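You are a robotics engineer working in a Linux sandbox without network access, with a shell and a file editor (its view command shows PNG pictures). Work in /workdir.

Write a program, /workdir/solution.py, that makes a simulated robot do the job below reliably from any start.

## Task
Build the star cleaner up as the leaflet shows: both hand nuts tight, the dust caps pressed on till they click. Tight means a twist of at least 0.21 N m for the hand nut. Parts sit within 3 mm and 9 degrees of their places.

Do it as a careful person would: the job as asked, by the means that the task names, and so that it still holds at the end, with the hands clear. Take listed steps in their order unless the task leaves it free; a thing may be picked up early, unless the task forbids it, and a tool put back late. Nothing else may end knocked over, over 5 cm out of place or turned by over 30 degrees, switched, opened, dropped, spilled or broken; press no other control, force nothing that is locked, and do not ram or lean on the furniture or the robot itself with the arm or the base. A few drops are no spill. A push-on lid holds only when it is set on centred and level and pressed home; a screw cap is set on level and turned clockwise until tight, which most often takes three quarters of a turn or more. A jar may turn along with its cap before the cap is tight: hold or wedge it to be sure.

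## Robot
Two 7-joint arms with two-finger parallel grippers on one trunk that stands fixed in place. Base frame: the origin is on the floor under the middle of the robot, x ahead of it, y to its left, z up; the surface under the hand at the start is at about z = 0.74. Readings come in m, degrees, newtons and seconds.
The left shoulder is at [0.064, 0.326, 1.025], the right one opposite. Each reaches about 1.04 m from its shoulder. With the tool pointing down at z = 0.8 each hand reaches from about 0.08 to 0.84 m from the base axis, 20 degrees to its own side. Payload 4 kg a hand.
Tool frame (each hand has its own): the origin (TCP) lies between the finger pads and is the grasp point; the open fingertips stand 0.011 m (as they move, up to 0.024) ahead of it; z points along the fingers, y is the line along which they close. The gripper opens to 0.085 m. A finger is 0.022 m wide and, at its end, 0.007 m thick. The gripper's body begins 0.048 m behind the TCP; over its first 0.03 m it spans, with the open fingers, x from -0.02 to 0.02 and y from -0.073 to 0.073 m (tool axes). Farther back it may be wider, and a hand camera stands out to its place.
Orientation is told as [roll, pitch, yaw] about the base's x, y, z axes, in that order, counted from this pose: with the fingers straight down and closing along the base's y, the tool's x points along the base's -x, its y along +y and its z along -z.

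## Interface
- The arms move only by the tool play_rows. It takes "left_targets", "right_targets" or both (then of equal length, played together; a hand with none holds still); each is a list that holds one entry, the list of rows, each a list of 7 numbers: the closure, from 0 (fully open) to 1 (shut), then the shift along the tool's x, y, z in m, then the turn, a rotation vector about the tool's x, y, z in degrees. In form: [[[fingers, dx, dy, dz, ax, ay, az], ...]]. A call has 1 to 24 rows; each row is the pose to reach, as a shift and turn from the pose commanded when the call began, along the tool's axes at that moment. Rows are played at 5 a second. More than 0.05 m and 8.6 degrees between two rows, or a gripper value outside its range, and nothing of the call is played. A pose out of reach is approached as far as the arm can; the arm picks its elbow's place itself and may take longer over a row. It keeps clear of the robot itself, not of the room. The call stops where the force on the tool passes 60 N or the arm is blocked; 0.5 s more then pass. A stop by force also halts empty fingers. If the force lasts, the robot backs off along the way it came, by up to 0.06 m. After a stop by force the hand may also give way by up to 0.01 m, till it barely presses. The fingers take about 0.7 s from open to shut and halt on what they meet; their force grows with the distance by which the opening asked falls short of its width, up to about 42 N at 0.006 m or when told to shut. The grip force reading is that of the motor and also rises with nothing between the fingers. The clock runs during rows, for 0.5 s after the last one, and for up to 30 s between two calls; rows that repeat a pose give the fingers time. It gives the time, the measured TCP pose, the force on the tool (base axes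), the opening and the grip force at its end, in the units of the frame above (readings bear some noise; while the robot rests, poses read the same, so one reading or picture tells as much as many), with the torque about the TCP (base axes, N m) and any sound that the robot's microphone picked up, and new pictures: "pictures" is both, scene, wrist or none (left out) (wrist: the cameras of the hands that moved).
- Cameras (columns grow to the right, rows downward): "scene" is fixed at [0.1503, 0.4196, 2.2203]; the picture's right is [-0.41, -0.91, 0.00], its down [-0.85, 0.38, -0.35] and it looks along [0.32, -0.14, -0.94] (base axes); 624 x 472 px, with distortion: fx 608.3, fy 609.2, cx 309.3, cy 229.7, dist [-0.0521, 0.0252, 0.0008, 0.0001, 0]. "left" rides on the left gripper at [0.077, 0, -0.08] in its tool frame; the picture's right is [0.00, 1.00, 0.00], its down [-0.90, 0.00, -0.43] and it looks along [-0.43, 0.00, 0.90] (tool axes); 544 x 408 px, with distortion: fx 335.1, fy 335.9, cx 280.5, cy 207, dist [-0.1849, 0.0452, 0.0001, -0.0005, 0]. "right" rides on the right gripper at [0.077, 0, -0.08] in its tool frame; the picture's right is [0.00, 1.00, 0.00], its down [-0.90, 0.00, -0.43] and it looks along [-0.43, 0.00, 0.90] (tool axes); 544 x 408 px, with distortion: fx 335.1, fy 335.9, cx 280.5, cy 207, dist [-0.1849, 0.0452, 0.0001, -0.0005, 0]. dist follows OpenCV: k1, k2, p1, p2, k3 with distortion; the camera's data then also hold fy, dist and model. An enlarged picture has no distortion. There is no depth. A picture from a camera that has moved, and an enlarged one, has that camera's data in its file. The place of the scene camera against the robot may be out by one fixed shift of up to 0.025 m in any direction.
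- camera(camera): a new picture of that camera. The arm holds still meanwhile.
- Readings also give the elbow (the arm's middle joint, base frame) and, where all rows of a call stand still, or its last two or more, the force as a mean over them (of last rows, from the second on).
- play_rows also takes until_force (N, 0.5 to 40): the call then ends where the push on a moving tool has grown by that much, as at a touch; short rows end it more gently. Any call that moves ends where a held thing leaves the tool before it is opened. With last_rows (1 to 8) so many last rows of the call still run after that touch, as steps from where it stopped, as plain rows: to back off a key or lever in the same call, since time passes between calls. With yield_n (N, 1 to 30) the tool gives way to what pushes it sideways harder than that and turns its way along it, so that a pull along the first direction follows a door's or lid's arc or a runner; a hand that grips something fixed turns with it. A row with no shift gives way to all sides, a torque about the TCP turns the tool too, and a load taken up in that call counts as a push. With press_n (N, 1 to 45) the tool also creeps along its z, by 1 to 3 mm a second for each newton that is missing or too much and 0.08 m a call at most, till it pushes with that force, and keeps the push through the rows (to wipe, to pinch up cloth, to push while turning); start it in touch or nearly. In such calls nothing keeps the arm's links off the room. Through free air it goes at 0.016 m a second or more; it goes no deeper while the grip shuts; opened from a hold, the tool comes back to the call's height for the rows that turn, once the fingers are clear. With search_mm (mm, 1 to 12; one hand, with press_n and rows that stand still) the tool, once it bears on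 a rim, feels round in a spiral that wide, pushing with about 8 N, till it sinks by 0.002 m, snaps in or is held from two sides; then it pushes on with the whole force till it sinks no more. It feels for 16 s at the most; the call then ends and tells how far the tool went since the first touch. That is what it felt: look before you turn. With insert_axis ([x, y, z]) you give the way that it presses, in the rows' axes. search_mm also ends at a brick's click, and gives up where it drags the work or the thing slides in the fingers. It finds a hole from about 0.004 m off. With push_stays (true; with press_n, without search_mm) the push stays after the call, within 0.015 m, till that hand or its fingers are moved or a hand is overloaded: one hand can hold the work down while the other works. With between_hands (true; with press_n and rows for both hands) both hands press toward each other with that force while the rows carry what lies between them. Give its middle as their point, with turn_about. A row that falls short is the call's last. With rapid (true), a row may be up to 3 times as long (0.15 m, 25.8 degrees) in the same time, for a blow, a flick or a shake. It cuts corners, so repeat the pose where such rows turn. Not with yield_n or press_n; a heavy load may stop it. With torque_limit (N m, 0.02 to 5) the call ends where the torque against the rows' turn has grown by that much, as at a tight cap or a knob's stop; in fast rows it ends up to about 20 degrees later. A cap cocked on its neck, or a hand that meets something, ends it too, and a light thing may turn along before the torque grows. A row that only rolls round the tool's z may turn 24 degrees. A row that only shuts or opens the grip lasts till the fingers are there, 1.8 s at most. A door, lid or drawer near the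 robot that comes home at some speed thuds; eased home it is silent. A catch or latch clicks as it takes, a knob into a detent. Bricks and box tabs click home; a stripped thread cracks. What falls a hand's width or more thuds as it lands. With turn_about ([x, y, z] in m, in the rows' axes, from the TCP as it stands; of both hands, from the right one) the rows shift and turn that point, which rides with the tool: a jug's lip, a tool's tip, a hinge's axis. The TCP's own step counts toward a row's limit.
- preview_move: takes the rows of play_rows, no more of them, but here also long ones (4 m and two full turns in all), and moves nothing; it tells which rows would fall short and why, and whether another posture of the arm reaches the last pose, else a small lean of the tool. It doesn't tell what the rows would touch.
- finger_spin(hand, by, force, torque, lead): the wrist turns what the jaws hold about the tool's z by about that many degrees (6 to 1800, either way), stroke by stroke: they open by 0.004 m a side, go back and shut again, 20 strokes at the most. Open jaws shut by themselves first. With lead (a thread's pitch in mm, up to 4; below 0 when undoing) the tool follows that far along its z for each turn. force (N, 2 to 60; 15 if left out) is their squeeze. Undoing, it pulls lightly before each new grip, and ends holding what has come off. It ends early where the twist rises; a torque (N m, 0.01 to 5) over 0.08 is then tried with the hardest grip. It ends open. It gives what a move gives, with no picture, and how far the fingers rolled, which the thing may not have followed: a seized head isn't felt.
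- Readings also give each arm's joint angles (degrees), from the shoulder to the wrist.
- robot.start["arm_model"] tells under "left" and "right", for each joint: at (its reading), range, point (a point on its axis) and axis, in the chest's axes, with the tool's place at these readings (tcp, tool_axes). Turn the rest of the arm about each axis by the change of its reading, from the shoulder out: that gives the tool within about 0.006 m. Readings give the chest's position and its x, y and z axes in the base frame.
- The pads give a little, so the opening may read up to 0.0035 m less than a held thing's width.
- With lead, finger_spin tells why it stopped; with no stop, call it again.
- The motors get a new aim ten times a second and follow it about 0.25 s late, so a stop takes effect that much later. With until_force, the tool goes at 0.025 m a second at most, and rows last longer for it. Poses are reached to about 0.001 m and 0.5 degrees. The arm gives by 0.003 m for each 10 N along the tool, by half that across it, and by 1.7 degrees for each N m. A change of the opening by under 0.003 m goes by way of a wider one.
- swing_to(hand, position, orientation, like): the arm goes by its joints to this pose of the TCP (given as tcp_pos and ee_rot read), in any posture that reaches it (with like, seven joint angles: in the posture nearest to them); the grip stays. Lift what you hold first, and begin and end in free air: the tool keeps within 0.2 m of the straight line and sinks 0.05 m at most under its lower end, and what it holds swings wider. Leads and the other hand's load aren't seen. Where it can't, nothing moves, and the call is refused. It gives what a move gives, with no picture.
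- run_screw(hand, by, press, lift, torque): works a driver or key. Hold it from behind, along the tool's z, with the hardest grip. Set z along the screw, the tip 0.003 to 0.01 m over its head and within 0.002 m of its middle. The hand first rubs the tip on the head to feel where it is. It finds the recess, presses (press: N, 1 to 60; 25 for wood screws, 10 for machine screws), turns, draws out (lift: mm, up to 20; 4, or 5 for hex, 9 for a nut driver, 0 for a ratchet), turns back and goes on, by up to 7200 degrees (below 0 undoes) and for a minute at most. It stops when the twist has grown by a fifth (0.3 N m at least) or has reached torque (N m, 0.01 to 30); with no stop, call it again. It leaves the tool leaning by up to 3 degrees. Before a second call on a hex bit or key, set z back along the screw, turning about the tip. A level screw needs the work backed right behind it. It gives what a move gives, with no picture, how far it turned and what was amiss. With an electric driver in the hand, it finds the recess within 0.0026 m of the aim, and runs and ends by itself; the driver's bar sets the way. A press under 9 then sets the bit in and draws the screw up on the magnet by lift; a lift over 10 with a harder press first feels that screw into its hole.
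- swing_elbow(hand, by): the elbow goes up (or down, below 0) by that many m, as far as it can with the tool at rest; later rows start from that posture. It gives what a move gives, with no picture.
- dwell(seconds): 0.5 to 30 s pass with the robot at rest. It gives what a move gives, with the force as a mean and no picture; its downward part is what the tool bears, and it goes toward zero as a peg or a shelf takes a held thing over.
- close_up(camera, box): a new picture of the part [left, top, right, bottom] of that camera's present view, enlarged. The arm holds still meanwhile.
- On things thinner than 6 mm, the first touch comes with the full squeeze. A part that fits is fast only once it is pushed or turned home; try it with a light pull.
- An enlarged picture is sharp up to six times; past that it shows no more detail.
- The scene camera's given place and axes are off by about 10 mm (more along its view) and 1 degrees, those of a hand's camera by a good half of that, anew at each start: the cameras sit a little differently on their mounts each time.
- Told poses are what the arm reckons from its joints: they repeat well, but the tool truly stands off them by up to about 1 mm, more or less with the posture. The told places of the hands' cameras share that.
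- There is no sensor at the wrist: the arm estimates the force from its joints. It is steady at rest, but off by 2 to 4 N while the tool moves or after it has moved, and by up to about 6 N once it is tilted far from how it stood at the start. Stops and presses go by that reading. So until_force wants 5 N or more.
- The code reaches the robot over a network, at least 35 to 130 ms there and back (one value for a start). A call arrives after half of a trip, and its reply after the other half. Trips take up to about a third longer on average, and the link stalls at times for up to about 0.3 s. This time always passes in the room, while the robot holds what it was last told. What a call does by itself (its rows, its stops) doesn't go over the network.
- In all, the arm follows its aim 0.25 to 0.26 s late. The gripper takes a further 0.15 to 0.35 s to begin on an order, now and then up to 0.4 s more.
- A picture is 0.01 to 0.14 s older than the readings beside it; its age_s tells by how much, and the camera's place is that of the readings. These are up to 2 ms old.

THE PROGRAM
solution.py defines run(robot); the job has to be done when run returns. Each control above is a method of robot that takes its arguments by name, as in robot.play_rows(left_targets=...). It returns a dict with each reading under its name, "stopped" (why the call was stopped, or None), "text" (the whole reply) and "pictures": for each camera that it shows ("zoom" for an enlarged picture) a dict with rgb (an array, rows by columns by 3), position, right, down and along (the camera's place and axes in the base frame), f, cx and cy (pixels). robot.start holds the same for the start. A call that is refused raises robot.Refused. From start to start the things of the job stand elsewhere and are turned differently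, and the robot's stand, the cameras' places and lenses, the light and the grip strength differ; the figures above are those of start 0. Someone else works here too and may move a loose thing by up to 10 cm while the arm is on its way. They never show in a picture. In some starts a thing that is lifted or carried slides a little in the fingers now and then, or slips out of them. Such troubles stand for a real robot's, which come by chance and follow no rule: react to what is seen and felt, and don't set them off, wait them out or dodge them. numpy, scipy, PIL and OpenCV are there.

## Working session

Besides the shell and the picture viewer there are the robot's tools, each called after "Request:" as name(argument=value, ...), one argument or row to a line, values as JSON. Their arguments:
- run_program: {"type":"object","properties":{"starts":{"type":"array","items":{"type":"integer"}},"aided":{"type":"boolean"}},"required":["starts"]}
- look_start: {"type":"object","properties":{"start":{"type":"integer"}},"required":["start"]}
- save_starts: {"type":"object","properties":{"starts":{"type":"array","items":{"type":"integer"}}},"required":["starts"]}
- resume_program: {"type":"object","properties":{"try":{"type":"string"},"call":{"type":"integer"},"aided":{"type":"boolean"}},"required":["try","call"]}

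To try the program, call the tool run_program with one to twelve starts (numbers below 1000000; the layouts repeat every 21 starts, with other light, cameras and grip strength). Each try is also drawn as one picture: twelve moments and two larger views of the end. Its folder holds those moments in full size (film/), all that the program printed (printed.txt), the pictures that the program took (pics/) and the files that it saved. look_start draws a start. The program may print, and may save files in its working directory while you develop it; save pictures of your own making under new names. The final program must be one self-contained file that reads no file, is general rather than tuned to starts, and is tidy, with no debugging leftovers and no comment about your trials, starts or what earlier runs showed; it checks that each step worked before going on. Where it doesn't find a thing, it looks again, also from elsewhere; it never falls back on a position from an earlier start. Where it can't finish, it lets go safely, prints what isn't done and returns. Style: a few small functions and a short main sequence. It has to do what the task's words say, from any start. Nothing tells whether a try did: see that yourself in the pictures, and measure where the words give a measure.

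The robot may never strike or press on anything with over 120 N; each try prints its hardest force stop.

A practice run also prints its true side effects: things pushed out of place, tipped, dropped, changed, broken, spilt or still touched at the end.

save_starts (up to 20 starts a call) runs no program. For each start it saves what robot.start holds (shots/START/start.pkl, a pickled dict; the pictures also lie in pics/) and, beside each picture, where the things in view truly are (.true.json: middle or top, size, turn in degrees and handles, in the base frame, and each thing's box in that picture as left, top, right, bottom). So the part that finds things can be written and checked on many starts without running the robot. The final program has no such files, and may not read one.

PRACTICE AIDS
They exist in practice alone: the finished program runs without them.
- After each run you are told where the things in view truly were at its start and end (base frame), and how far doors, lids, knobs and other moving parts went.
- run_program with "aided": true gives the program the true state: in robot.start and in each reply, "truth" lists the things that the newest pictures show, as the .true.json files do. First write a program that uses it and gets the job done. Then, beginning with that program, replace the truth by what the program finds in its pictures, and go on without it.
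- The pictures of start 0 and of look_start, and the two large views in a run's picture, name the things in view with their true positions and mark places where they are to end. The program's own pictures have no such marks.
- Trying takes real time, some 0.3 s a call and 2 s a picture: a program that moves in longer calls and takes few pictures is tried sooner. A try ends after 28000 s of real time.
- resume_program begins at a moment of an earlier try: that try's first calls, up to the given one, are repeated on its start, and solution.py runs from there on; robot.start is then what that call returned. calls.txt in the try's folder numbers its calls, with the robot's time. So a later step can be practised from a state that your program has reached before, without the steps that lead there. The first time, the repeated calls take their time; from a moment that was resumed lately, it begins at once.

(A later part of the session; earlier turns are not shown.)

```bash
cd /workdir && ls && wc -l src/*.py && cat dev/mk.sh dev/rec.py && cat src/a_arm.py src/b_shapes.py
```

```text
dev
pics
runs
shots
solution.py
src
start0
  212 src/a_arm.py
   72 src/b_shapes.py
  182 src/c_vision.py
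  160 src/d_bench.py
  190 src/e_handling.py
  169 src/f_job.py
  985 total
#!/bin/bash
cd /workdir; cat src/*.py dev/rec.py > solution.py; python3 -m pyflakes solution.py 2>/dev/null | head; python3 -c "import ast;ast.parse(open('solution.py').read())"; date


import builtins, copy, pickle, time, traceback
SHOTS, LOG, ARMS = [], open('log.txt', 'w'), []
np.set_printoptions(precision=4, suppress=True, linewidth=200)
def now(): return max([a.reply['t'] for a in ARMS] or [0])
def print(*a):
    builtins.print('%6.1f' % now(), *a, file=LOG, flush=True)
def _brief(x):
    if isinstance(x, Arm): return x.name
    if isinstance(x, Kind): return x.name
    if isinstance(x, Part): return '%s%s' % (x.kind.name, np.round(x.place, 4).tolist())
    if isinstance(x, Grasp): return 'G(%s %s yaw %.0f lean %.0f room %.3f sc %.4f)' % (x.arm.name, _brief(x.part), (x.twist + x.part.place[3]) % 360, x.lean, x.room, x.score)
    if isinstance(x, Bench): return ''
    if isinstance(x, (list, tuple)): return '[%d]' % len(x)
    return str(x)
def _trace(name):
    f = globals()[name]
    def g(*a, **k):
        print('>', name, *map(_brief, a))
        r = f(*a, **k)
        if r is not None: print('<', name, _brief(r))
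        return r
    globals()[name] = g
for _n in ('pick', 'free_place', 'rake', 'mount', 'calibrate'): _trace(_n)
_init, _look, _play, _set_up, _run = Arm.__init__, Arm.look, Arm.play, set_up, run
def _i(self, *a): _init(self, *a); ARMS.append(self)
def _rec(self, box=None):
    v = _look(self, box)
    who = [f.name for f in traceback.extract_stack()[-5:-1]]
    g = self.grasp
    SHOTS.append(0)
    pickle.dump(dict(arm=self.name, picture=v.picture, tool=v.tool, width=v.width, error=self.camera_error.copy(), t=self.reply['t'], box=box, who=who, base=self.base,
                     grasp=g and (g.part.kind.name, g.twist, g.lean, g.shift)), open('view%03d.pkl' % (len(SHOTS) - 1), 'wb'))
    print('  view', len(SHOTS) - 1, who[-1], self.name, np.round(v.tool[0], 3), np.round(tool_angles(v.tool[1])), self.reading('joint angles'))
    return v
def _p(self, poses, **o):
    ok = _play(self, poses, **o)
    extra = [l for l in self.reply['text'].split('\n') if l and not l.startswith(('left', 'right', 'chest', 't:'))]
    if not ok or extra: print('  play', self.name, ok, o, extra, 'aim', poses[-1][0], 'at', self.position, self.reading('contact_force'), self.reading('opening'), self.reading('joint angles'))
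    return ok
def set_up(arms):
    b = _set_up(arms)
    print('base', b.base, 'leaflet', b.leaflet, [(a.base, a.camera_error) for a in arms])
    print(len(b.loose), [_brief(p) + ' %.2f' % p.quality for p in sorted(b.loose, key=lambda p: p.kind.name)])
    return b
def run(robot):
    t = time.process_time()
    try: _run(robot)
    except Exception:
        print(traceback.format_exc()); builtins.print(traceback.format_exc()[-300:])
    print('cpu', time.process_time() - t)
Arm.__init__, Arm.look, Arm.play = _i, _rec, _p
"""Build the star cleaner: wheels and spacers on the shafts, bridge bar, hand nuts, dust caps.

Lengths are in m and angles in degrees.  A place is (x, y, z of the foot, yaw) in the base frame.
"""
import re
from dataclasses import dataclass, replace
from itertools import islice

import cv2
import numpy as np
from scipy.ndimage import maximum_filter
from scipy.optimize import least_squares
from scipy.spatial.transform import Rotation

TABLE = 0.740
UP = np.array([0.0, 0.0, 1.0])
TOOL_DOWN = np.diag([-1.0, 1.0, -1.0])
HAND_LENGTH = 0.31          # from the wrist's centre to the TCP
ARM_REACH = 0.730           # from the shoulder to the wrist's centre, with the elbow still a little bent
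FULL_WIDTH = 0.0855


class Setback(Exception):
    """Something went wrong that is worth another try; near is where a part may have got to."""

    def __init__(self, what, near=None):
        super().__init__(what)
        self.near = near


class Unfinished(Exception):
    """A step cannot be done."""


def turn(yaw):
    return Rotation.from_euler("z", yaw, degrees=True).as_matrix()


def tool_axes(angles):
    return Rotation.from_euler("xyz", angles, degrees=True).as_matrix() @ TOOL_DOWN


def tool_angles(axes):
    return Rotation.from_matrix(axes @ TOOL_DOWN).as_euler("xyz", degrees=True)


def rotation_vector(matrix):
    return Rotation.from_matrix(matrix).as_rotvec(degrees=True)


def wrap(angle, period=360):
    return (angle + period / 2) % period - period / 2


def fingertip(width):
    """How far the fingertips stand ahead of the TCP at this opening."""
    return np.sqrt(0.05715 ** 2 - (width / 2 - 0.0052) ** 2) - 0.0323


def hand_balls(width):
    """The hand as balls (x, y, z, radius) in the tool frame."""
    half, tip = width / 2, fingertip(width)
    finger = [(x, half + 0.004, tip - 0.004, 0.004) for x in (-0.007, 0.007)] + [
        (0, half + 0.003, tip - 0.022, 0.012), (0, half + 0.016, tip - 0.052, 0.016),
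        (0, 0.052, -0.068, 0.018), (0, 0.025, -0.068, 0.02), (0.05, 0.028, -0.15, 0.028)]
    body = [(0, 0, -0.068, 0.02), (0.077, 0, -0.088, 0.02), (0.05, 0, -0.11, 0.022), (-0.04, 0, -0.095, 0.02),
            (0, 0, -0.112, 0.04)] + [(0, 0, z, 0.047) for z in (-0.16, -0.21, -0.26, -0.31)]
    return np.array(finger + [(x, -y, z, r) for x, y, z, r in finger] + body)


class Arm:
    """One arm.  It keeps track of the commanded pose, which the rows of a call refer to."""

    def __init__(self, robot, name, side):
        self.robot, self.name, self.side = robot, name, side
        self.shoulder = np.array([0.06, 0.33 * side, 1.025])
        self.home = np.array([0.36, 0.44 * side, 1.08])
        self.mount_yaw = 180 - 90 * side        # over the base, the fingers close across the row of uprights
        self.camera_error = np.zeros(6)
        self.base = self.grasp = None
        self.width = FULL_WIDTH
        self.reply = robot.start
        self.position, self.axes = self.measured()

    def reading(self, name):
        return self.reply[f"{self.name}_{name}"]

    def measured(self):
        return np.array(self.reading("tcp_pos")), tool_axes(self.reading("ee_rot"))

    def call(self, control, **arguments):
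        """Use a control after which the commanded pose is only known from the readings."""
        self.reply = getattr(self.robot, control)(**arguments)
        self.position, self.axes = self.measured()
        return self.reply["text"]

    def easy_yaw(self, position):
        """The yaw at which the last joint is in the middle of its range."""
        return 180 + np.degrees(np.arctan2(position[1] - self.shoulder[1], position[0] - self.shoulder[0]))

    def shortfall(self, position, axes):
        """The turn (a rotation vector) by which the tool has to lean for the arm to reach this pose."""
        back, inward = -axes[:, 2], self.shoulder - position
        span = np.linalg.norm(inward)
        allowed = np.arccos(np.clip((HAND_LENGTH ** 2 + span ** 2 - ARM_REACH ** 2) / (2 * HAND_LENGTH * span), -1, 1))
        axis = np.cross(back, inward)
        return axis / np.linalg.norm(axis) * np.degrees(max(0, np.arccos(back @ inward / span) - allowed))

    def reaches(self, position, axes, slack=0.0):
        return np.linalg.norm(self.shortfall(position, axes)) <= slack

    def serves(self, position, margin=0.0):
        """Whether the hand keeps clear of the other, parked one there."""
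        return position[1] * self.side > margin - 0.22

    def overlook(self, x, y):
        """The pose in which the camera looks straight down on this spot from high up."""
        axes = tool_axes([0, 25, self.easy_yaw((x, y))])
        return np.array([x, y, 1.15]) - axes @ [0.077, 0, -0.08], axes

    def path(self, start, goal, step=0.04):
        """Poses on the straight way between two (position, axes), leaning the tool where the arm is too short."""
        ends = []
        for position, axes in (start, goal):
            roll, pitch, yaw = tool_angles(axes)
            ends.append(np.r_[position, roll, pitch, self.easy_yaw(position) + wrap(yaw - self.easy_yaw(position))])
        way = ends[1] - ends[0]
        count = int(max(np.linalg.norm(way[:3]) / step, np.linalg.norm(way[3:]) / 7.5)) + 1
        while True:
            poses = []
            for pose in np.linspace(*ends, count + 1):
                axes = tool_axes(pose[3:])
                lean = Rotation.from_rotvec(self.shortfall(pose[:3], axes), degrees=True)
                poses.append((pose[:3], lean.as_matrix() @ axes))
            if all(np.linalg.norm(rotation_vector(a[1].T @ b[1])) < 7.6 for a, b in zip(poses, poses[1:])):
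                return poses[1:]
            count += 1

    def play(self, poses, **options):
        """Play the poses; returns whether the last one was reached."""
        for first in range(0, len(poses), 20):
            batch = poses[first:first + 20]
            rows = [[1 - self.width / FULL_WIDTH, *(self.axes.T @ (position - self.position)),
                     *rotation_vector(self.axes.T @ axes)] for position, axes in batch + batch[-1:]]
            self.reply = self.robot.play_rows(**{f"{self.name}_targets": [np.array(rows).tolist()]}, **options)
            (position, axes), (told_position, told_axes) = batch[-1], self.measured()
            miss, twist = told_position - position, rotation_vector(told_axes @ axes.T)
            arrived = not self.reply["stopped"] and np.linalg.norm(miss) < 0.004 and np.linalg.norm(twist) < 2
            if arrived:
                miss *= min(0.25 + 2 * np.linalg.norm(position - self.position), 0.8)
            elif options and not self.reply["stopped"]:     # it only gave way to what it presses on
                miss *= 0
            twist *= 0.3 if np.linalg.norm(twist) < 1 else 1
            self.position, self.axes = position + miss, Rotation.from_rotvec(twist, degrees=True).as_matrix() @ axes
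            if not arrived:
                return False
        return True

    def move(self, position, axes=None, step=0.04, **options):
        return self.play(self.path((self.position, self.axes), (position, self.axes if axes is None else axes), step), **options)

    def grip(self, width):
        self.width = width
        self.play([(self.position, self.axes)])

    def check_hold(self):
        if self.grasp and (self.reading("opening") < self.grasp.part.kind.width - 0.005 or "left the tool" in self.reply["text"]):
            name, self.grasp = self.grasp.part.kind.name, None
            raise Setback(f"the {name} slipped out of the fingers", self.position)

    def unfold(self):
        """Swing home in the elbow-up posture from which every later pose is reached without meeting a joint's end."""
        heading = self.easy_yaw(self.home) - 180
        self.call("swing_to", hand=self.name, position=self.home.tolist(), orientation=[0, 0, wrap(180 + heading)],
                  like=[-self.side * heading, 10, 0, 90, 0, 80, 0])

    def look(self, box=None):
        reply = self.robot.close_up(camera=self.name, box=box) if box else self.robot.camera(camera=self.name)
        return View(self, reply["pictures"]["zoom" if box else self.name])


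class View:
    """A picture of a hand's camera, and the way from points in the room to its pixels."""

    def __init__(self, arm, picture):
        self.arm, self.picture = arm, picture
        self.rgb = picture["rgb"].astype(np.float32) + 4
        self.tool = arm.measured()
        self.width = arm.reading("opening")

    def camera(self, error=None):
        error = self.arm.camera_error if error is None else error
        axes = Rotation.from_matrix([self.picture[key] for key in ("right", "down", "along")]).as_matrix()
        return self.picture["position"] + error[:3] @ axes, Rotation.from_rotvec(-error[3:]).as_matrix() @ axes

    def project(self, points, error=None):
        origin, axes = self.camera(error)
        local = (points - origin) @ axes.T
        x, y = (np.clip(local[..., k] / np.maximum(local[..., 2], 1e-3), -1.5, 1.5) for k in (0, 1))
        k1, k2, p1, p2, k3 = self.picture.get("dist", np.zeros(5))
        r = x * x + y * y
        gain = 1 + r * (k1 + r * (k2 + r * k3))
        fx, fy = self.picture["f"], self.picture.get("fy", self.picture["f"])
        return np.stack([self.picture["cx"] - 0.5 + fx * (x * gain + 2 * p1 * x * y + p2 * (r + 2 * x * x)),
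                         self.picture["cy"] - 0.5 + fy * (y * gain + 2 * p2 * x * y + p1 * (r + 2 * y * y))], -1)

    def inside(self, pixels, margin=2):
        return ((pixels > margin) & (pixels < np.array(self.rgb.shape[1::-1]) - 1 - margin)).all(-1)

    def sample(self, image, points):
        """The image's values where a 2D array of points shows; zero outside the picture."""
        return cv2.remap(image, self.project(points).astype(np.float32), None, cv2.INTER_LINEAR)


def rim(corners, z, lower=False, closed=True, spacing=0.002):
    """Edge points of an outline: rows of place (3), direction (3), and whether its wall has to face the camera."""
    corners = np.c_[corners, np.broadcast_to(z, len(corners))]
    rows = []
    for a, b in zip(corners, np.roll(corners, -1, 0) if closed else corners[1:]):
        length = np.linalg.norm(b - a)
        count = max(1, round(length / spacing))
        rows += [[*(a + (b - a) * (k + 0.5) / count), *((b - a) / length), lower] for k in range(count)]
    return np.array(rows)


def circle(radius, count=40, y=0.0, phase=0.0):
    angles = np.radians(phase) + np.arange(count) * 2 * np.pi / count
    return np.c_[radius * np.cos(angles), y + radius * np.sin(angles)]


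def rectangle(half_x, half_y):
    return np.array([(1, 1), (-1, 1), (-1, -1), (1, -1)]) * [half_x, half_y]


def prism(corners, foot, top, **options):
    return np.vstack([rim(corners, top, **options), rim(corners, foot, lower=True, **options)])


def wheel_edges():
    arm = np.array([(15, -7.1), (43, -4.1), (46, -1.7), (46, 1.7), (43, 4.1), (15, 7.1)]) / 1000
    arms = [prism(arm @ turn(yaw)[:2, :2].T, 0.002, 0.012, closed=False, spacing=0.004) for yaw in range(0, 360, 60)]
    return np.vstack(arms + [rim(circle(0.00843, 6, phase=30), 0.014, spacing=0.001)])


def nut_edges():
    lobes = 0.0152 + 0.0008 * np.cos(np.arange(48) * np.pi / 3)
    return np.vstack([prism(circle(lobes, 48), 0.006, 0.019), rim(circle(0.0045, 32), 0.019)])


def bar_edges():
    holes = [rim(circle(radius, 20, y)[:, ::-1], 0.012)
             for radius, y in ((0.0045, -POST), (0.0055, -SHAFT), (0.0055, SHAFT), (0.0045, POST))]
    return np.vstack(holes + [prism(rectangle(0.116, 0.016), 0, 0.012, spacing=0.005)])


@dataclass(eq=False)
class Kind:
    """A kind of part.  Its yaw points along a wheel's arm, a nut's lobe or the bar."""
    name: str
    edges: np.ndarray
    height: float
    radius: float           # of its outline round its middle (the bar: round its centre line)
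    width: float            # the opening at which the fingers hold it
    period: float = 0       # the turn after which it looks the same; 0 if it is round
    grip_yaw: float = 0     # the tool's yaw against its own in a good grip
    half_length: float = 0


SHAFT, POST = 0.033, 0.100      # the uprights stand this far to either side of the base's middle
DECK, SHOULDER, PIN_TOP = TABLE + 0.040, TABLE + 0.126, TABLE + 0.152
ORANGE = Kind("orange star wheel", wheel_edges(), 0.014, 0.046, 0.0584, 60)
BLUE = Kind("blue star wheel", wheel_edges(), 0.014, 0.046, 0.0584, 60)
RING = Kind("spacer ring", np.vstack([prism(circle(0.0152), 0, 0.014), rim(circle(0.0085), 0.014)]), 0.014, 0.015, 0.030)
BAR = Kind("bridge bar", bar_edges(), 0.012, 0.018, 0.032, 180, half_length=0.104)
NUT = Kind("hand nut", nut_edges(), 0.019, 0.016, 0.0293, 45, 22.5)
CAP = Kind("dust cap", prism(circle(0.0107), 0.003, 0.018), 0.018, 0.011, 0.0216)
POST_EDGES = np.vstack([rim(circle(0.0087), 0.1257), rim(circle(0.003, 20), 0.1512)])
SHAFT_EDGES = np.vstack([rim(circle(0.0081, 6), 0.122, spacing=0.001), rim(circle(0.0036, 24), 0.1493)])
UPRIGHT_EDGES = np.vstack([edges + [0, side * y, 0, 0, 0, 0, 0]
                           for edges, y in ((POST_EDGES, POST), (SHAFT_EDGES, SHAFT)) for side in (1, -1)])
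BASE_EDGES = np.vstack([prism(rectangle(0.05, 0.12), 0.004, 0.038, spacing=0.006), UPRIGHT_EDGES])
LEAFLET_SIZE = np.array([0.144, 0.21, 0.26])        # it leans back: its depth, half its width, its height
LEAFLET_EDGES = rim(rectangle(*LEAFLET_SIZE[:2]).clip([0, -1]), np.array([1, 0, 0, 1]) * LEAFLET_SIZE[2] + 0.002,
                    closed=False, spacing=0.005)
```

```bash
cd /workdir && cat src/c_vision.py src/d_bench.py
```

```text
def placed(points, places):
    """The points (n, 3) of a thing for each of its places (k, 4)."""
    places = np.atleast_2d(places)
    cos, sin = np.cos(np.radians(places[:, 3:])), np.sin(np.radians(places[:, 3:]))
    x, y, z = points.T
    return np.stack([cos * x - sin * y, sin * x + cos * y, z + 0 * cos], -1) + places[:, None, :3]


def edge_contrast(view, edges, places, blur):
    """How much the picture changes across each edge point (columns) for each of the places (rows)."""
    middle = np.mean(places, 0)
    points, ahead = placed(edges[:, :3], middle)[0], placed(edges[:, :3] + 1e-4 * edges[:, 3:6], middle)[0]
    sight = view.camera()[0] - points
    pixels = view.project(points)
    shown = ((edges[:, 6] == 0) | (np.cross(sight, ahead - points)[:, 2] > 0)) & view.inside(pixels)
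    if not shown.any():
        return np.zeros((len(places), 1))
    along = (view.project(ahead) - pixels)[shown]
    along = (along / np.linalg.norm(along, axis=1, keepdims=True)).astype(np.float32)
    sigma = max(0.8, blur * view.picture["f"] / np.linalg.norm(sight, axis=1).mean())
    image = cv2.GaussianBlur(np.log(view.rgb), (0, 0), sigma) * sigma / 8
    slope = np.dstack([cv2.Sobel(image, -1, 1, 0), cv2.Sobel(image, -1, 0, 1)])
    slope = view.sample(slope, placed(edges[shown, :3], places))
    across = slope[..., :3] * along[:, 1:] - slope[..., 3:] * along[:, :1]
    lengthwise = slope[..., :3] * along[:, :1] + slope[..., 3:] * along[:, 1:]
    return np.maximum(np.linalg.norm(across, axis=-1) - np.linalg.norm(lengthwise, axis=-1), 0)


def fit(views, edges, place, spans, rounds=3):
    """Shift a thing along the spans (rows of x, y, z, yaw) till its edges lie on those of the pictures.

    Returns the place and the share of the edge points that have an edge of a picture under them.
    """
    spans = np.array([span for span in spans if np.any(span)], float)
    steps = np.stack(np.meshgrid(*[np.linspace(-1, 1, 9)] * len(spans)), -1).reshape(-1, len(spans))
    for _ in range(rounds):
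        places = place + steps @ spans
        blur = np.abs(spans[:, :3]).max() / 7
        contrast = np.hstack([edge_contrast(view, edges, places, blur) for view in views])
        best = np.sqrt(contrast).mean(1).argmax()
        place, spans = places[best], spans / 3
    return place, (contrast[best] > 0.025).mean()


def fit_part(view, kind, place, span=0.006):
    twist = np.degrees(span / (kind.radius + kind.half_length)) if kind.period else 0
    return fit([view], kind.edges, place, np.diag([span, span, 0, min(twist, kind.period / 2)]))


GRID_STEP = 0.0015
GRID = np.stack(np.meshgrid(np.arange(0.24, 1.0, GRID_STEP), np.arange(-1, 1, GRID_STEP), TABLE + 0.015, indexing="ij"), -1)[:, :, 0]


def top_view(view):
    """The table as seen from straight above: brightness and tint (red and blue against green), both 0 on the bare top."""
    rgb = view.sample(view.rgb, GRID)
    seen = rgb.min(-1) >= 4
    light = np.log(np.maximum(rgb, 4))
    tint = light[..., ::2] - light[..., 1:2]
    grey = seen & (np.linalg.norm(tint, axis=-1) < 0.3)
    return (light.mean(-1) - np.median(light[grey])) * seen, (tint - np.median(tint[grey], 0)) * seen[..., None]


def disc(inner, outer, window):
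    half = round(window / GRID_STEP)
    radius = np.hypot(*np.mgrid[-half:half + 1, -half:half + 1]) * GRID_STEP
    return ((radius >= inner) & (radius <= outer)).astype(np.float32)


def likeness(image, pattern):
    """For each spot, how much the image around it looks like the pattern.  The added grain keeps plain areas low."""
    grain = np.indices(image.shape).sum(0) % 2 * 0.05
    score = cv2.matchTemplate((image + grain).astype(np.float32), pattern, cv2.TM_CCOEFF_NORMED)
    return np.pad(score, [(size // 2, size // 2) for size in pattern.shape])


def peaks(score, least):
    """The spots, as x + iy, where the score peaks."""
    return GRID[(score == maximum_filter(score, 15)) & (score > least)] @ [1, 1j, 0]


def guesses(view):
    """Kinds and rough places of what looks like a part on the table."""
    brightness, tint = top_view(view)
    hue, vivid = np.degrees(np.arctan2(tint[..., 1], tint[..., 0])), np.linalg.norm(tint, axis=-1) > 0.33
    masks = {kind: vivid & (np.abs(wrap(hue - middle)) < half)
             for kind, middle, half in ((ORANGE, -48, 20), (CAP, -85, 15), (BLUE, 122, 30))}
    masks[NUT] = ~vivid & (brightness < -0.45)
    for kind in (ORANGE, BLUE):
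        points = GRID[masks[kind]] @ [1, 1j, 0]
        for middle in peaks(likeness(masks[kind], disc(0, 0.03, 0.045)), 0.4):
            for _ in range(3):
                near = points[np.abs(points - middle) < 0.05]
                middle = near.mean()
            arms = np.sum((near - middle) ** 6 / (np.abs(near - middle) ** 5 + 1e-15))
            yield kind, middle, np.angle(arms, deg=True) / 6
    for kind, image, inner, least in ((CAP, masks[CAP], 0, 0.6), (NUT, masks[NUT], 0, 0.62), (RING, brightness, 0.0085, 0.45)):
        for middle in peaks(likeness(image, disc(inner, kind.radius + 0.001, kind.radius + 0.005)), least):
            yield kind, middle, 0
    holes = peaks(likeness(-brightness, disc(0, 0.005, 0.011)), 0.55)
    for a, b in zip(*np.nonzero(np.triu(np.abs(np.abs(holes[:, None] - holes) - 2 * SHAFT) < 0.005))):
        middle, way = (holes[a] + holes[b]) / 2, (holes[b] - holes[a]) / np.abs(holes[b] - holes[a])
        if any(np.abs(holes - middle - end * way).min() < 0.006 for end in (-POST, POST)):
            yield BAR, middle, np.angle(way, deg=True)


@dataclass(eq=False)
class Part:
    kind: Kind
    place: np.ndarray
    quality: float = 1.0

    def outline(self):
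        return placed(self.kind.edges[::5, :3], self.place)[0]

    def distance(self, points):
        """How far the points are from it."""
        x, y, z = np.moveaxis((points - self.place[:3]) @ turn(self.place[3]), -1, 0)
        return np.maximum(np.hypot(np.maximum(np.abs(x) - self.kind.half_length, 0), y) - self.kind.radius, z - self.kind.height)

    def overlaps(self, other):
        return min(self.distance(other.place[:3]), other.distance(self.place[:3])) <= 0


def find_parts(view, known=()):
    """The parts on the table that the view shows.  The known ones are looked for where they were, too."""
    tries = [Part(kind, np.array([middle.real, middle.imag, TABLE, yaw])) for kind, middle, yaw in guesses(view)]
    found = [Part(part.kind, *fit_part(view, part.kind, part.place, 0.007))
             for part in tries + list(known) if view.inside(view.project(part.outline())).mean() > 0.8]
    kept = []
    for part in sorted(found, key=lambda part: -part.quality):
        if part.quality > 0.76 and not any(part.overlaps(other) for other in kept):
            kept.append(part)
    return kept


def find_base(view):
    """The most likely place of the green base, and how well it fits there."""
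    pattern = np.pad(np.ones((round(0.11 / GRID_STEP) | 1, round(0.25 / GRID_STEP) | 1), np.float32), 12)
    score = likeness(np.clip(-top_view(view)[1].max(-1), 0, 0.1) * 10, pattern)
    middle = GRID.reshape(-1, 3)[score.argmax()]
    sight = view.camera()[0] - middle
    middle += sight * (DECK - 0.005 - middle[2]) / sight[2]
    place, quality = fit([view], BASE_EDGES, np.r_[middle[:2], TABLE, 0], np.diag([0.024, 0.024, 0, 10]), 4)
    return place, quality * (score.max() > 0.5)


def find_leaflet(views, base):
    """The place of the leaflet, which stands behind the base."""
    fits = [fit(views, LEAFLET_EDGES, base + [ahead, aside, 0, 0], np.diag([0.016, 0.02, 0, 7]))
            for ahead in (0.125, 0.145, 0.165) for aside in np.linspace(-0.12, 0.12, 9)]
    return max(fits, key=lambda found: found[1] - found[0][0])[0]


def calibrate(arm, views):
    """Work out how the hand's camera sits on its mount from where the same parts show in different views.

    Returns whether enough sightings agree.
    """
    for _ in range(2):
        tops, sightings = [], []
        for view in views:
            for part in find_parts(view):
                top = part.place[:3] + part.kind.height * UP
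                index = next((k for k, other in enumerate(tops) if np.linalg.norm(other - top) < 0.025), len(tops))
                tops += [top] * (index == len(tops))
                sightings.append((view, index, view.project(top)))
        if len(sightings) - len(tops) < 5:
            return False
        tops = np.array(tops)

        def misses(values):
            tops[:, :2] = values[6:].reshape(-1, 2)
            pixels = [view.project(tops[index], values[:6]) - pixel for view, index, pixel in sightings]
            return np.r_[np.ravel(pixels), values[:6] * 20]

        start = np.r_[arm.camera_error, tops[:, :2].ravel()]
        result = least_squares(misses, start, loss="soft_l1", f_scale=0.4, x_scale=1e-3)
        arm.camera_error = result.x[:6]
    return np.percentile(np.abs(result.fun), 80) < 1


class Bench:
    """What is known of the table: the base, the leaflet, the loose parts and those already mounted."""

    def __init__(self, arms, base, leaflet):
        self.arms, self.base, self.leaflet = arms, base, leaflet
        self.loose, self.mounted = [], []

    def distance(self, points, parts):
        """How far the points are from the base, the leaflet, the wall behind it and these parts."""
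        x, y, z = np.moveaxis((points - self.base[:3]) @ turn(self.base[3]), -1, 0)
        distances = [np.max([np.abs(x) - half_x, np.abs(y) - half_y, z - top], 0)
                     for half_x, half_y, top in ((0.058, 0.136, 0.004), (0.05, 0.12, 0.04))]
        distances += [np.maximum(np.hypot(x, np.abs(y) - offset) - 0.009, z + TABLE - PIN_TOP) for offset in (SHAFT, POST)]
        distances.append(0.345 - x)
        x, y, z = np.moveaxis((points - self.leaflet[:3]) @ turn(self.leaflet[3]), -1, 0)
        depth, half_width, height = LEAFLET_SIZE
        distances.append(np.max([(z * depth - x * height) / np.hypot(depth, height), np.abs(y) - half_width, z - height], 0))
        return np.min(distances + [part.distance(points) for part in parts], 0)

    def others(self, part=None):
        return [other for other in self.loose + self.mounted if other is not part]

    def clearance(self, position, axes, balls, parts):
        return (self.distance(position + balls[:, :3] @ axes.T, parts) - balls[:, 3]).min()

    def hidden(self, view, points):
        """For each point, whether the base, the leaflet or a finger stands between it and the camera."""
        sights = points + np.linspace(0.01, 0.95, 80)[:, None, None] * (view.camera()[0] - points)
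        balls = hand_balls(view.width)
        balls = balls[balls[:, 2] > -0.06]
        gaps = np.linalg.norm(((sights - view.tool[0]) @ view.tool[1])[..., None, :] - balls[:, :3], axis=-1) - balls[:, 3]
        return (self.distance(sights, self.mounted) < -0.002).any(0) | (gaps.min(-1) < 0.003).any(0)

    def update(self, view):
        """Take in what a view shows, and forget the parts that it shows to be gone.  Returns those seen."""
        seen = [part for part in find_parts(view, self.loose) if self.hidden(view, part.outline()).mean() < 0.5]
        for part in list(self.loose):
            in_sight = view.inside(view.project(part.outline()), 8).all() and not self.hidden(view, part.outline()).any()
            if in_sight or any(part.overlaps(other) for other in seen):
                self.loose.remove(part)
        self.loose += seen
        return seen

    def route(self, arm, position, axes):
        """Poses that lead over whatever stands in the way, and no higher than that takes."""
        poses = [(arm.position, arm.axes)] + arm.path((arm.position, arm.axes), (position, axes), 0.03)
        balls = hand_balls(arm.width) if arm.grasp is None else arm.grasp.balls(arm.width)
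        levels = min(arm.position[2], position[2]) + np.arange(0, 0.4, 0.01)
        points = np.array([[[*at[:2], level] + balls[:, :3] @ tilt.T for level in levels] for at, tilt in poses])
        gaps = np.minimum(self.distance(points, self.others()), points[..., 2] - TABLE - 0.012) - balls[:, 3]
        heights = maximum_filter(levels[np.argmax(gaps.min(-1) > 0.018, 1)], 3)
        heights[[0, -1]] = np.maximum(heights[[0, -1]], [arm.position[2], position[2]])
        index = np.arange(len(poses))
        heights = (heights - 0.035 * np.abs(index[:, None] - index)).max(1)
        corners = [poses[0]] + [(np.r_[at[:2], height], tilt) for (at, tilt), height in zip(poses, heights)] + [(position, axes)]
        return [pose for leg in zip(corners, corners[1:]) for pose in arm.path(*leg, 0.048)]

    def travel(self, arm, position, axes):
        for _ in range(3):
            arrived = arm.play(self.route(arm, position, axes))
            arm.check_hold()
            if arrived:
                return
            if arm.reply["stopped"]:
                break
        raise Setback(f"the {arm.name} arm did not get through")

    def park(self, arm):
        self.travel(arm, arm.home, tool_axes([0, 0, arm.easy_yaw(arm.home)]))

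    def call_on(self, arm):
        """Get the other arm out of the way."""
        for other in self.arms:
            if other is not arm and np.linalg.norm(other.position - other.home) > 0.02:
                self.park(other)
        return arm

    def arm_for(self, position):
        return self.call_on(self.arms[int(position[1] < 0)])

    def overlook(self, x, y):
        arm = self.arm_for((x, y))
        self.travel(arm, *arm.overlook(x, y))
        return arm.look()

    def look_for(self, position):
        self.update(self.overlook(np.clip(position[0] - 0.03, 0.38, 0.72), position[1]))

    def sweep(self, shift=0.0):
        """Views of the whole work area."""
        spots = [(x + shift, self.base[1] + y + shift) for x, order in ((0.38, 1), (0.70, -1)) for y in (0.36, 0.12, -0.12, -0.36)[::order]]
        return [self.overlook(x, y) for x, y in sorted(spots, key=lambda spot: spot[1] < 0)]

    def look_down(self, arm, place, height, yaw, aside=0.0):
        axes = tool_axes([0, 0, yaw])
        self.travel(arm, np.r_[place[:2], height] + aside * axes[:, 1], axes)
        return arm.look()

    def learn_camera(self, arm, views):
        """Look at a part from all round, and calibrate the arm's camera with these and the given views."""
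        anchors = [part.place for view in views for part in find_parts(view)
                   if arm.reaches(part.place[:3] + 0.2 * UP, TOOL_DOWN) and self.distance(part.place[:3], []) > 0.06]
        for anchor in sorted(anchors, key=lambda place: np.hypot(place[0] - 0.45, place[1] - 0.2 * arm.side))[:9:3]:
            self.call_on(arm)
            views = views + [self.look_down(arm, anchor, height, arm.easy_yaw(anchor) + yaw, aside)
                             for yaw, height, aside in ((-90, 0.95, 0.05), (-90, 0.84, 0), (0, 0.88, -0.05), (0, 0.88, 0.05),
                                                        (90, 0.84, 0), (90, 0.95, -0.05))]
            if calibrate(arm, views):
                return
        raise Unfinished(f"the {arm.name} camera could not be calibrated")

    def learn_uprights(self, arm):
        """Find the base as this arm's own camera and joints see it, from right above the uprights that it serves."""
        uprights = [place for place in (upright(self.base, offset) for offset in (POST, SHAFT, -SHAFT, -POST))
                    if arm.side == (-1 if place[1] < 0 else 1)]
        views = [self.look_down(self.call_on(arm), place, PIN_TOP + 0.055, arm.mount_yaw) for place in uprights]
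        if views:
            views.append(self.look_down(arm, uprights[0] + [0, arm.side * 0.06, 0, 0], PIN_TOP + 0.055, arm.mount_yaw))
            arm.base, quality = fit(views, UPRIGHT_EDGES, self.base, np.diag([0.006, 0.006, 0.003, 1.5]), 4)
            if quality < 0.4:
                raise Unfinished("the shafts and posts could not be made out")


def upright(base, offset):
    return base + np.r_[turn(base[3]) @ [0, offset, 0], 0]


def set_up(arms):
    """Find the base, the leaflet and the parts, and calibrate the cameras."""
    for arm in arms:
        arm.unfold()
    for y in (0.12, -0.12, 0.36, -0.36, 0.6, -0.6):
        arm = arms[int(y < 0)]
        arm.move(*arm.overlook(0.68, y))
        base, quality = find_base(arm.look())
        arm.move(arm.home, tool_axes([0, 0, arm.easy_yaw(arm.home)]))
        if quality > 0.3:
            break
    else:
        raise Unfinished("the base was not found")
    bench = Bench(arms, base, base + [0.13, 0, 0, 0])
    middle = bench.overlook(base[0] - 0.01, base[1])
    bench.base = find_base(middle)[0]
    views = bench.sweep() + [middle]
    behind = sorted(views, key=lambda view: np.linalg.norm(view.tool[0] - middle.tool[0]))[:3]
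    bench.leaflet = find_leaflet(behind, bench.base)
    for arm in arms[::-1]:
        own = [view for view in views if view.arm is arm]
        bench.learn_camera(arm, own or [bench.overlook(0.45, 0.01 * arm.side)])
    bench.base, quality = find_base(middle)
    if quality < 0.7:
        raise Unfinished("the base could not be made out")
    bench.leaflet = find_leaflet(behind, bench.base)
    for view in views:
        bench.update(view)
    for arm in arms:
        bench.learn_uprights(arm)
    return bench
```

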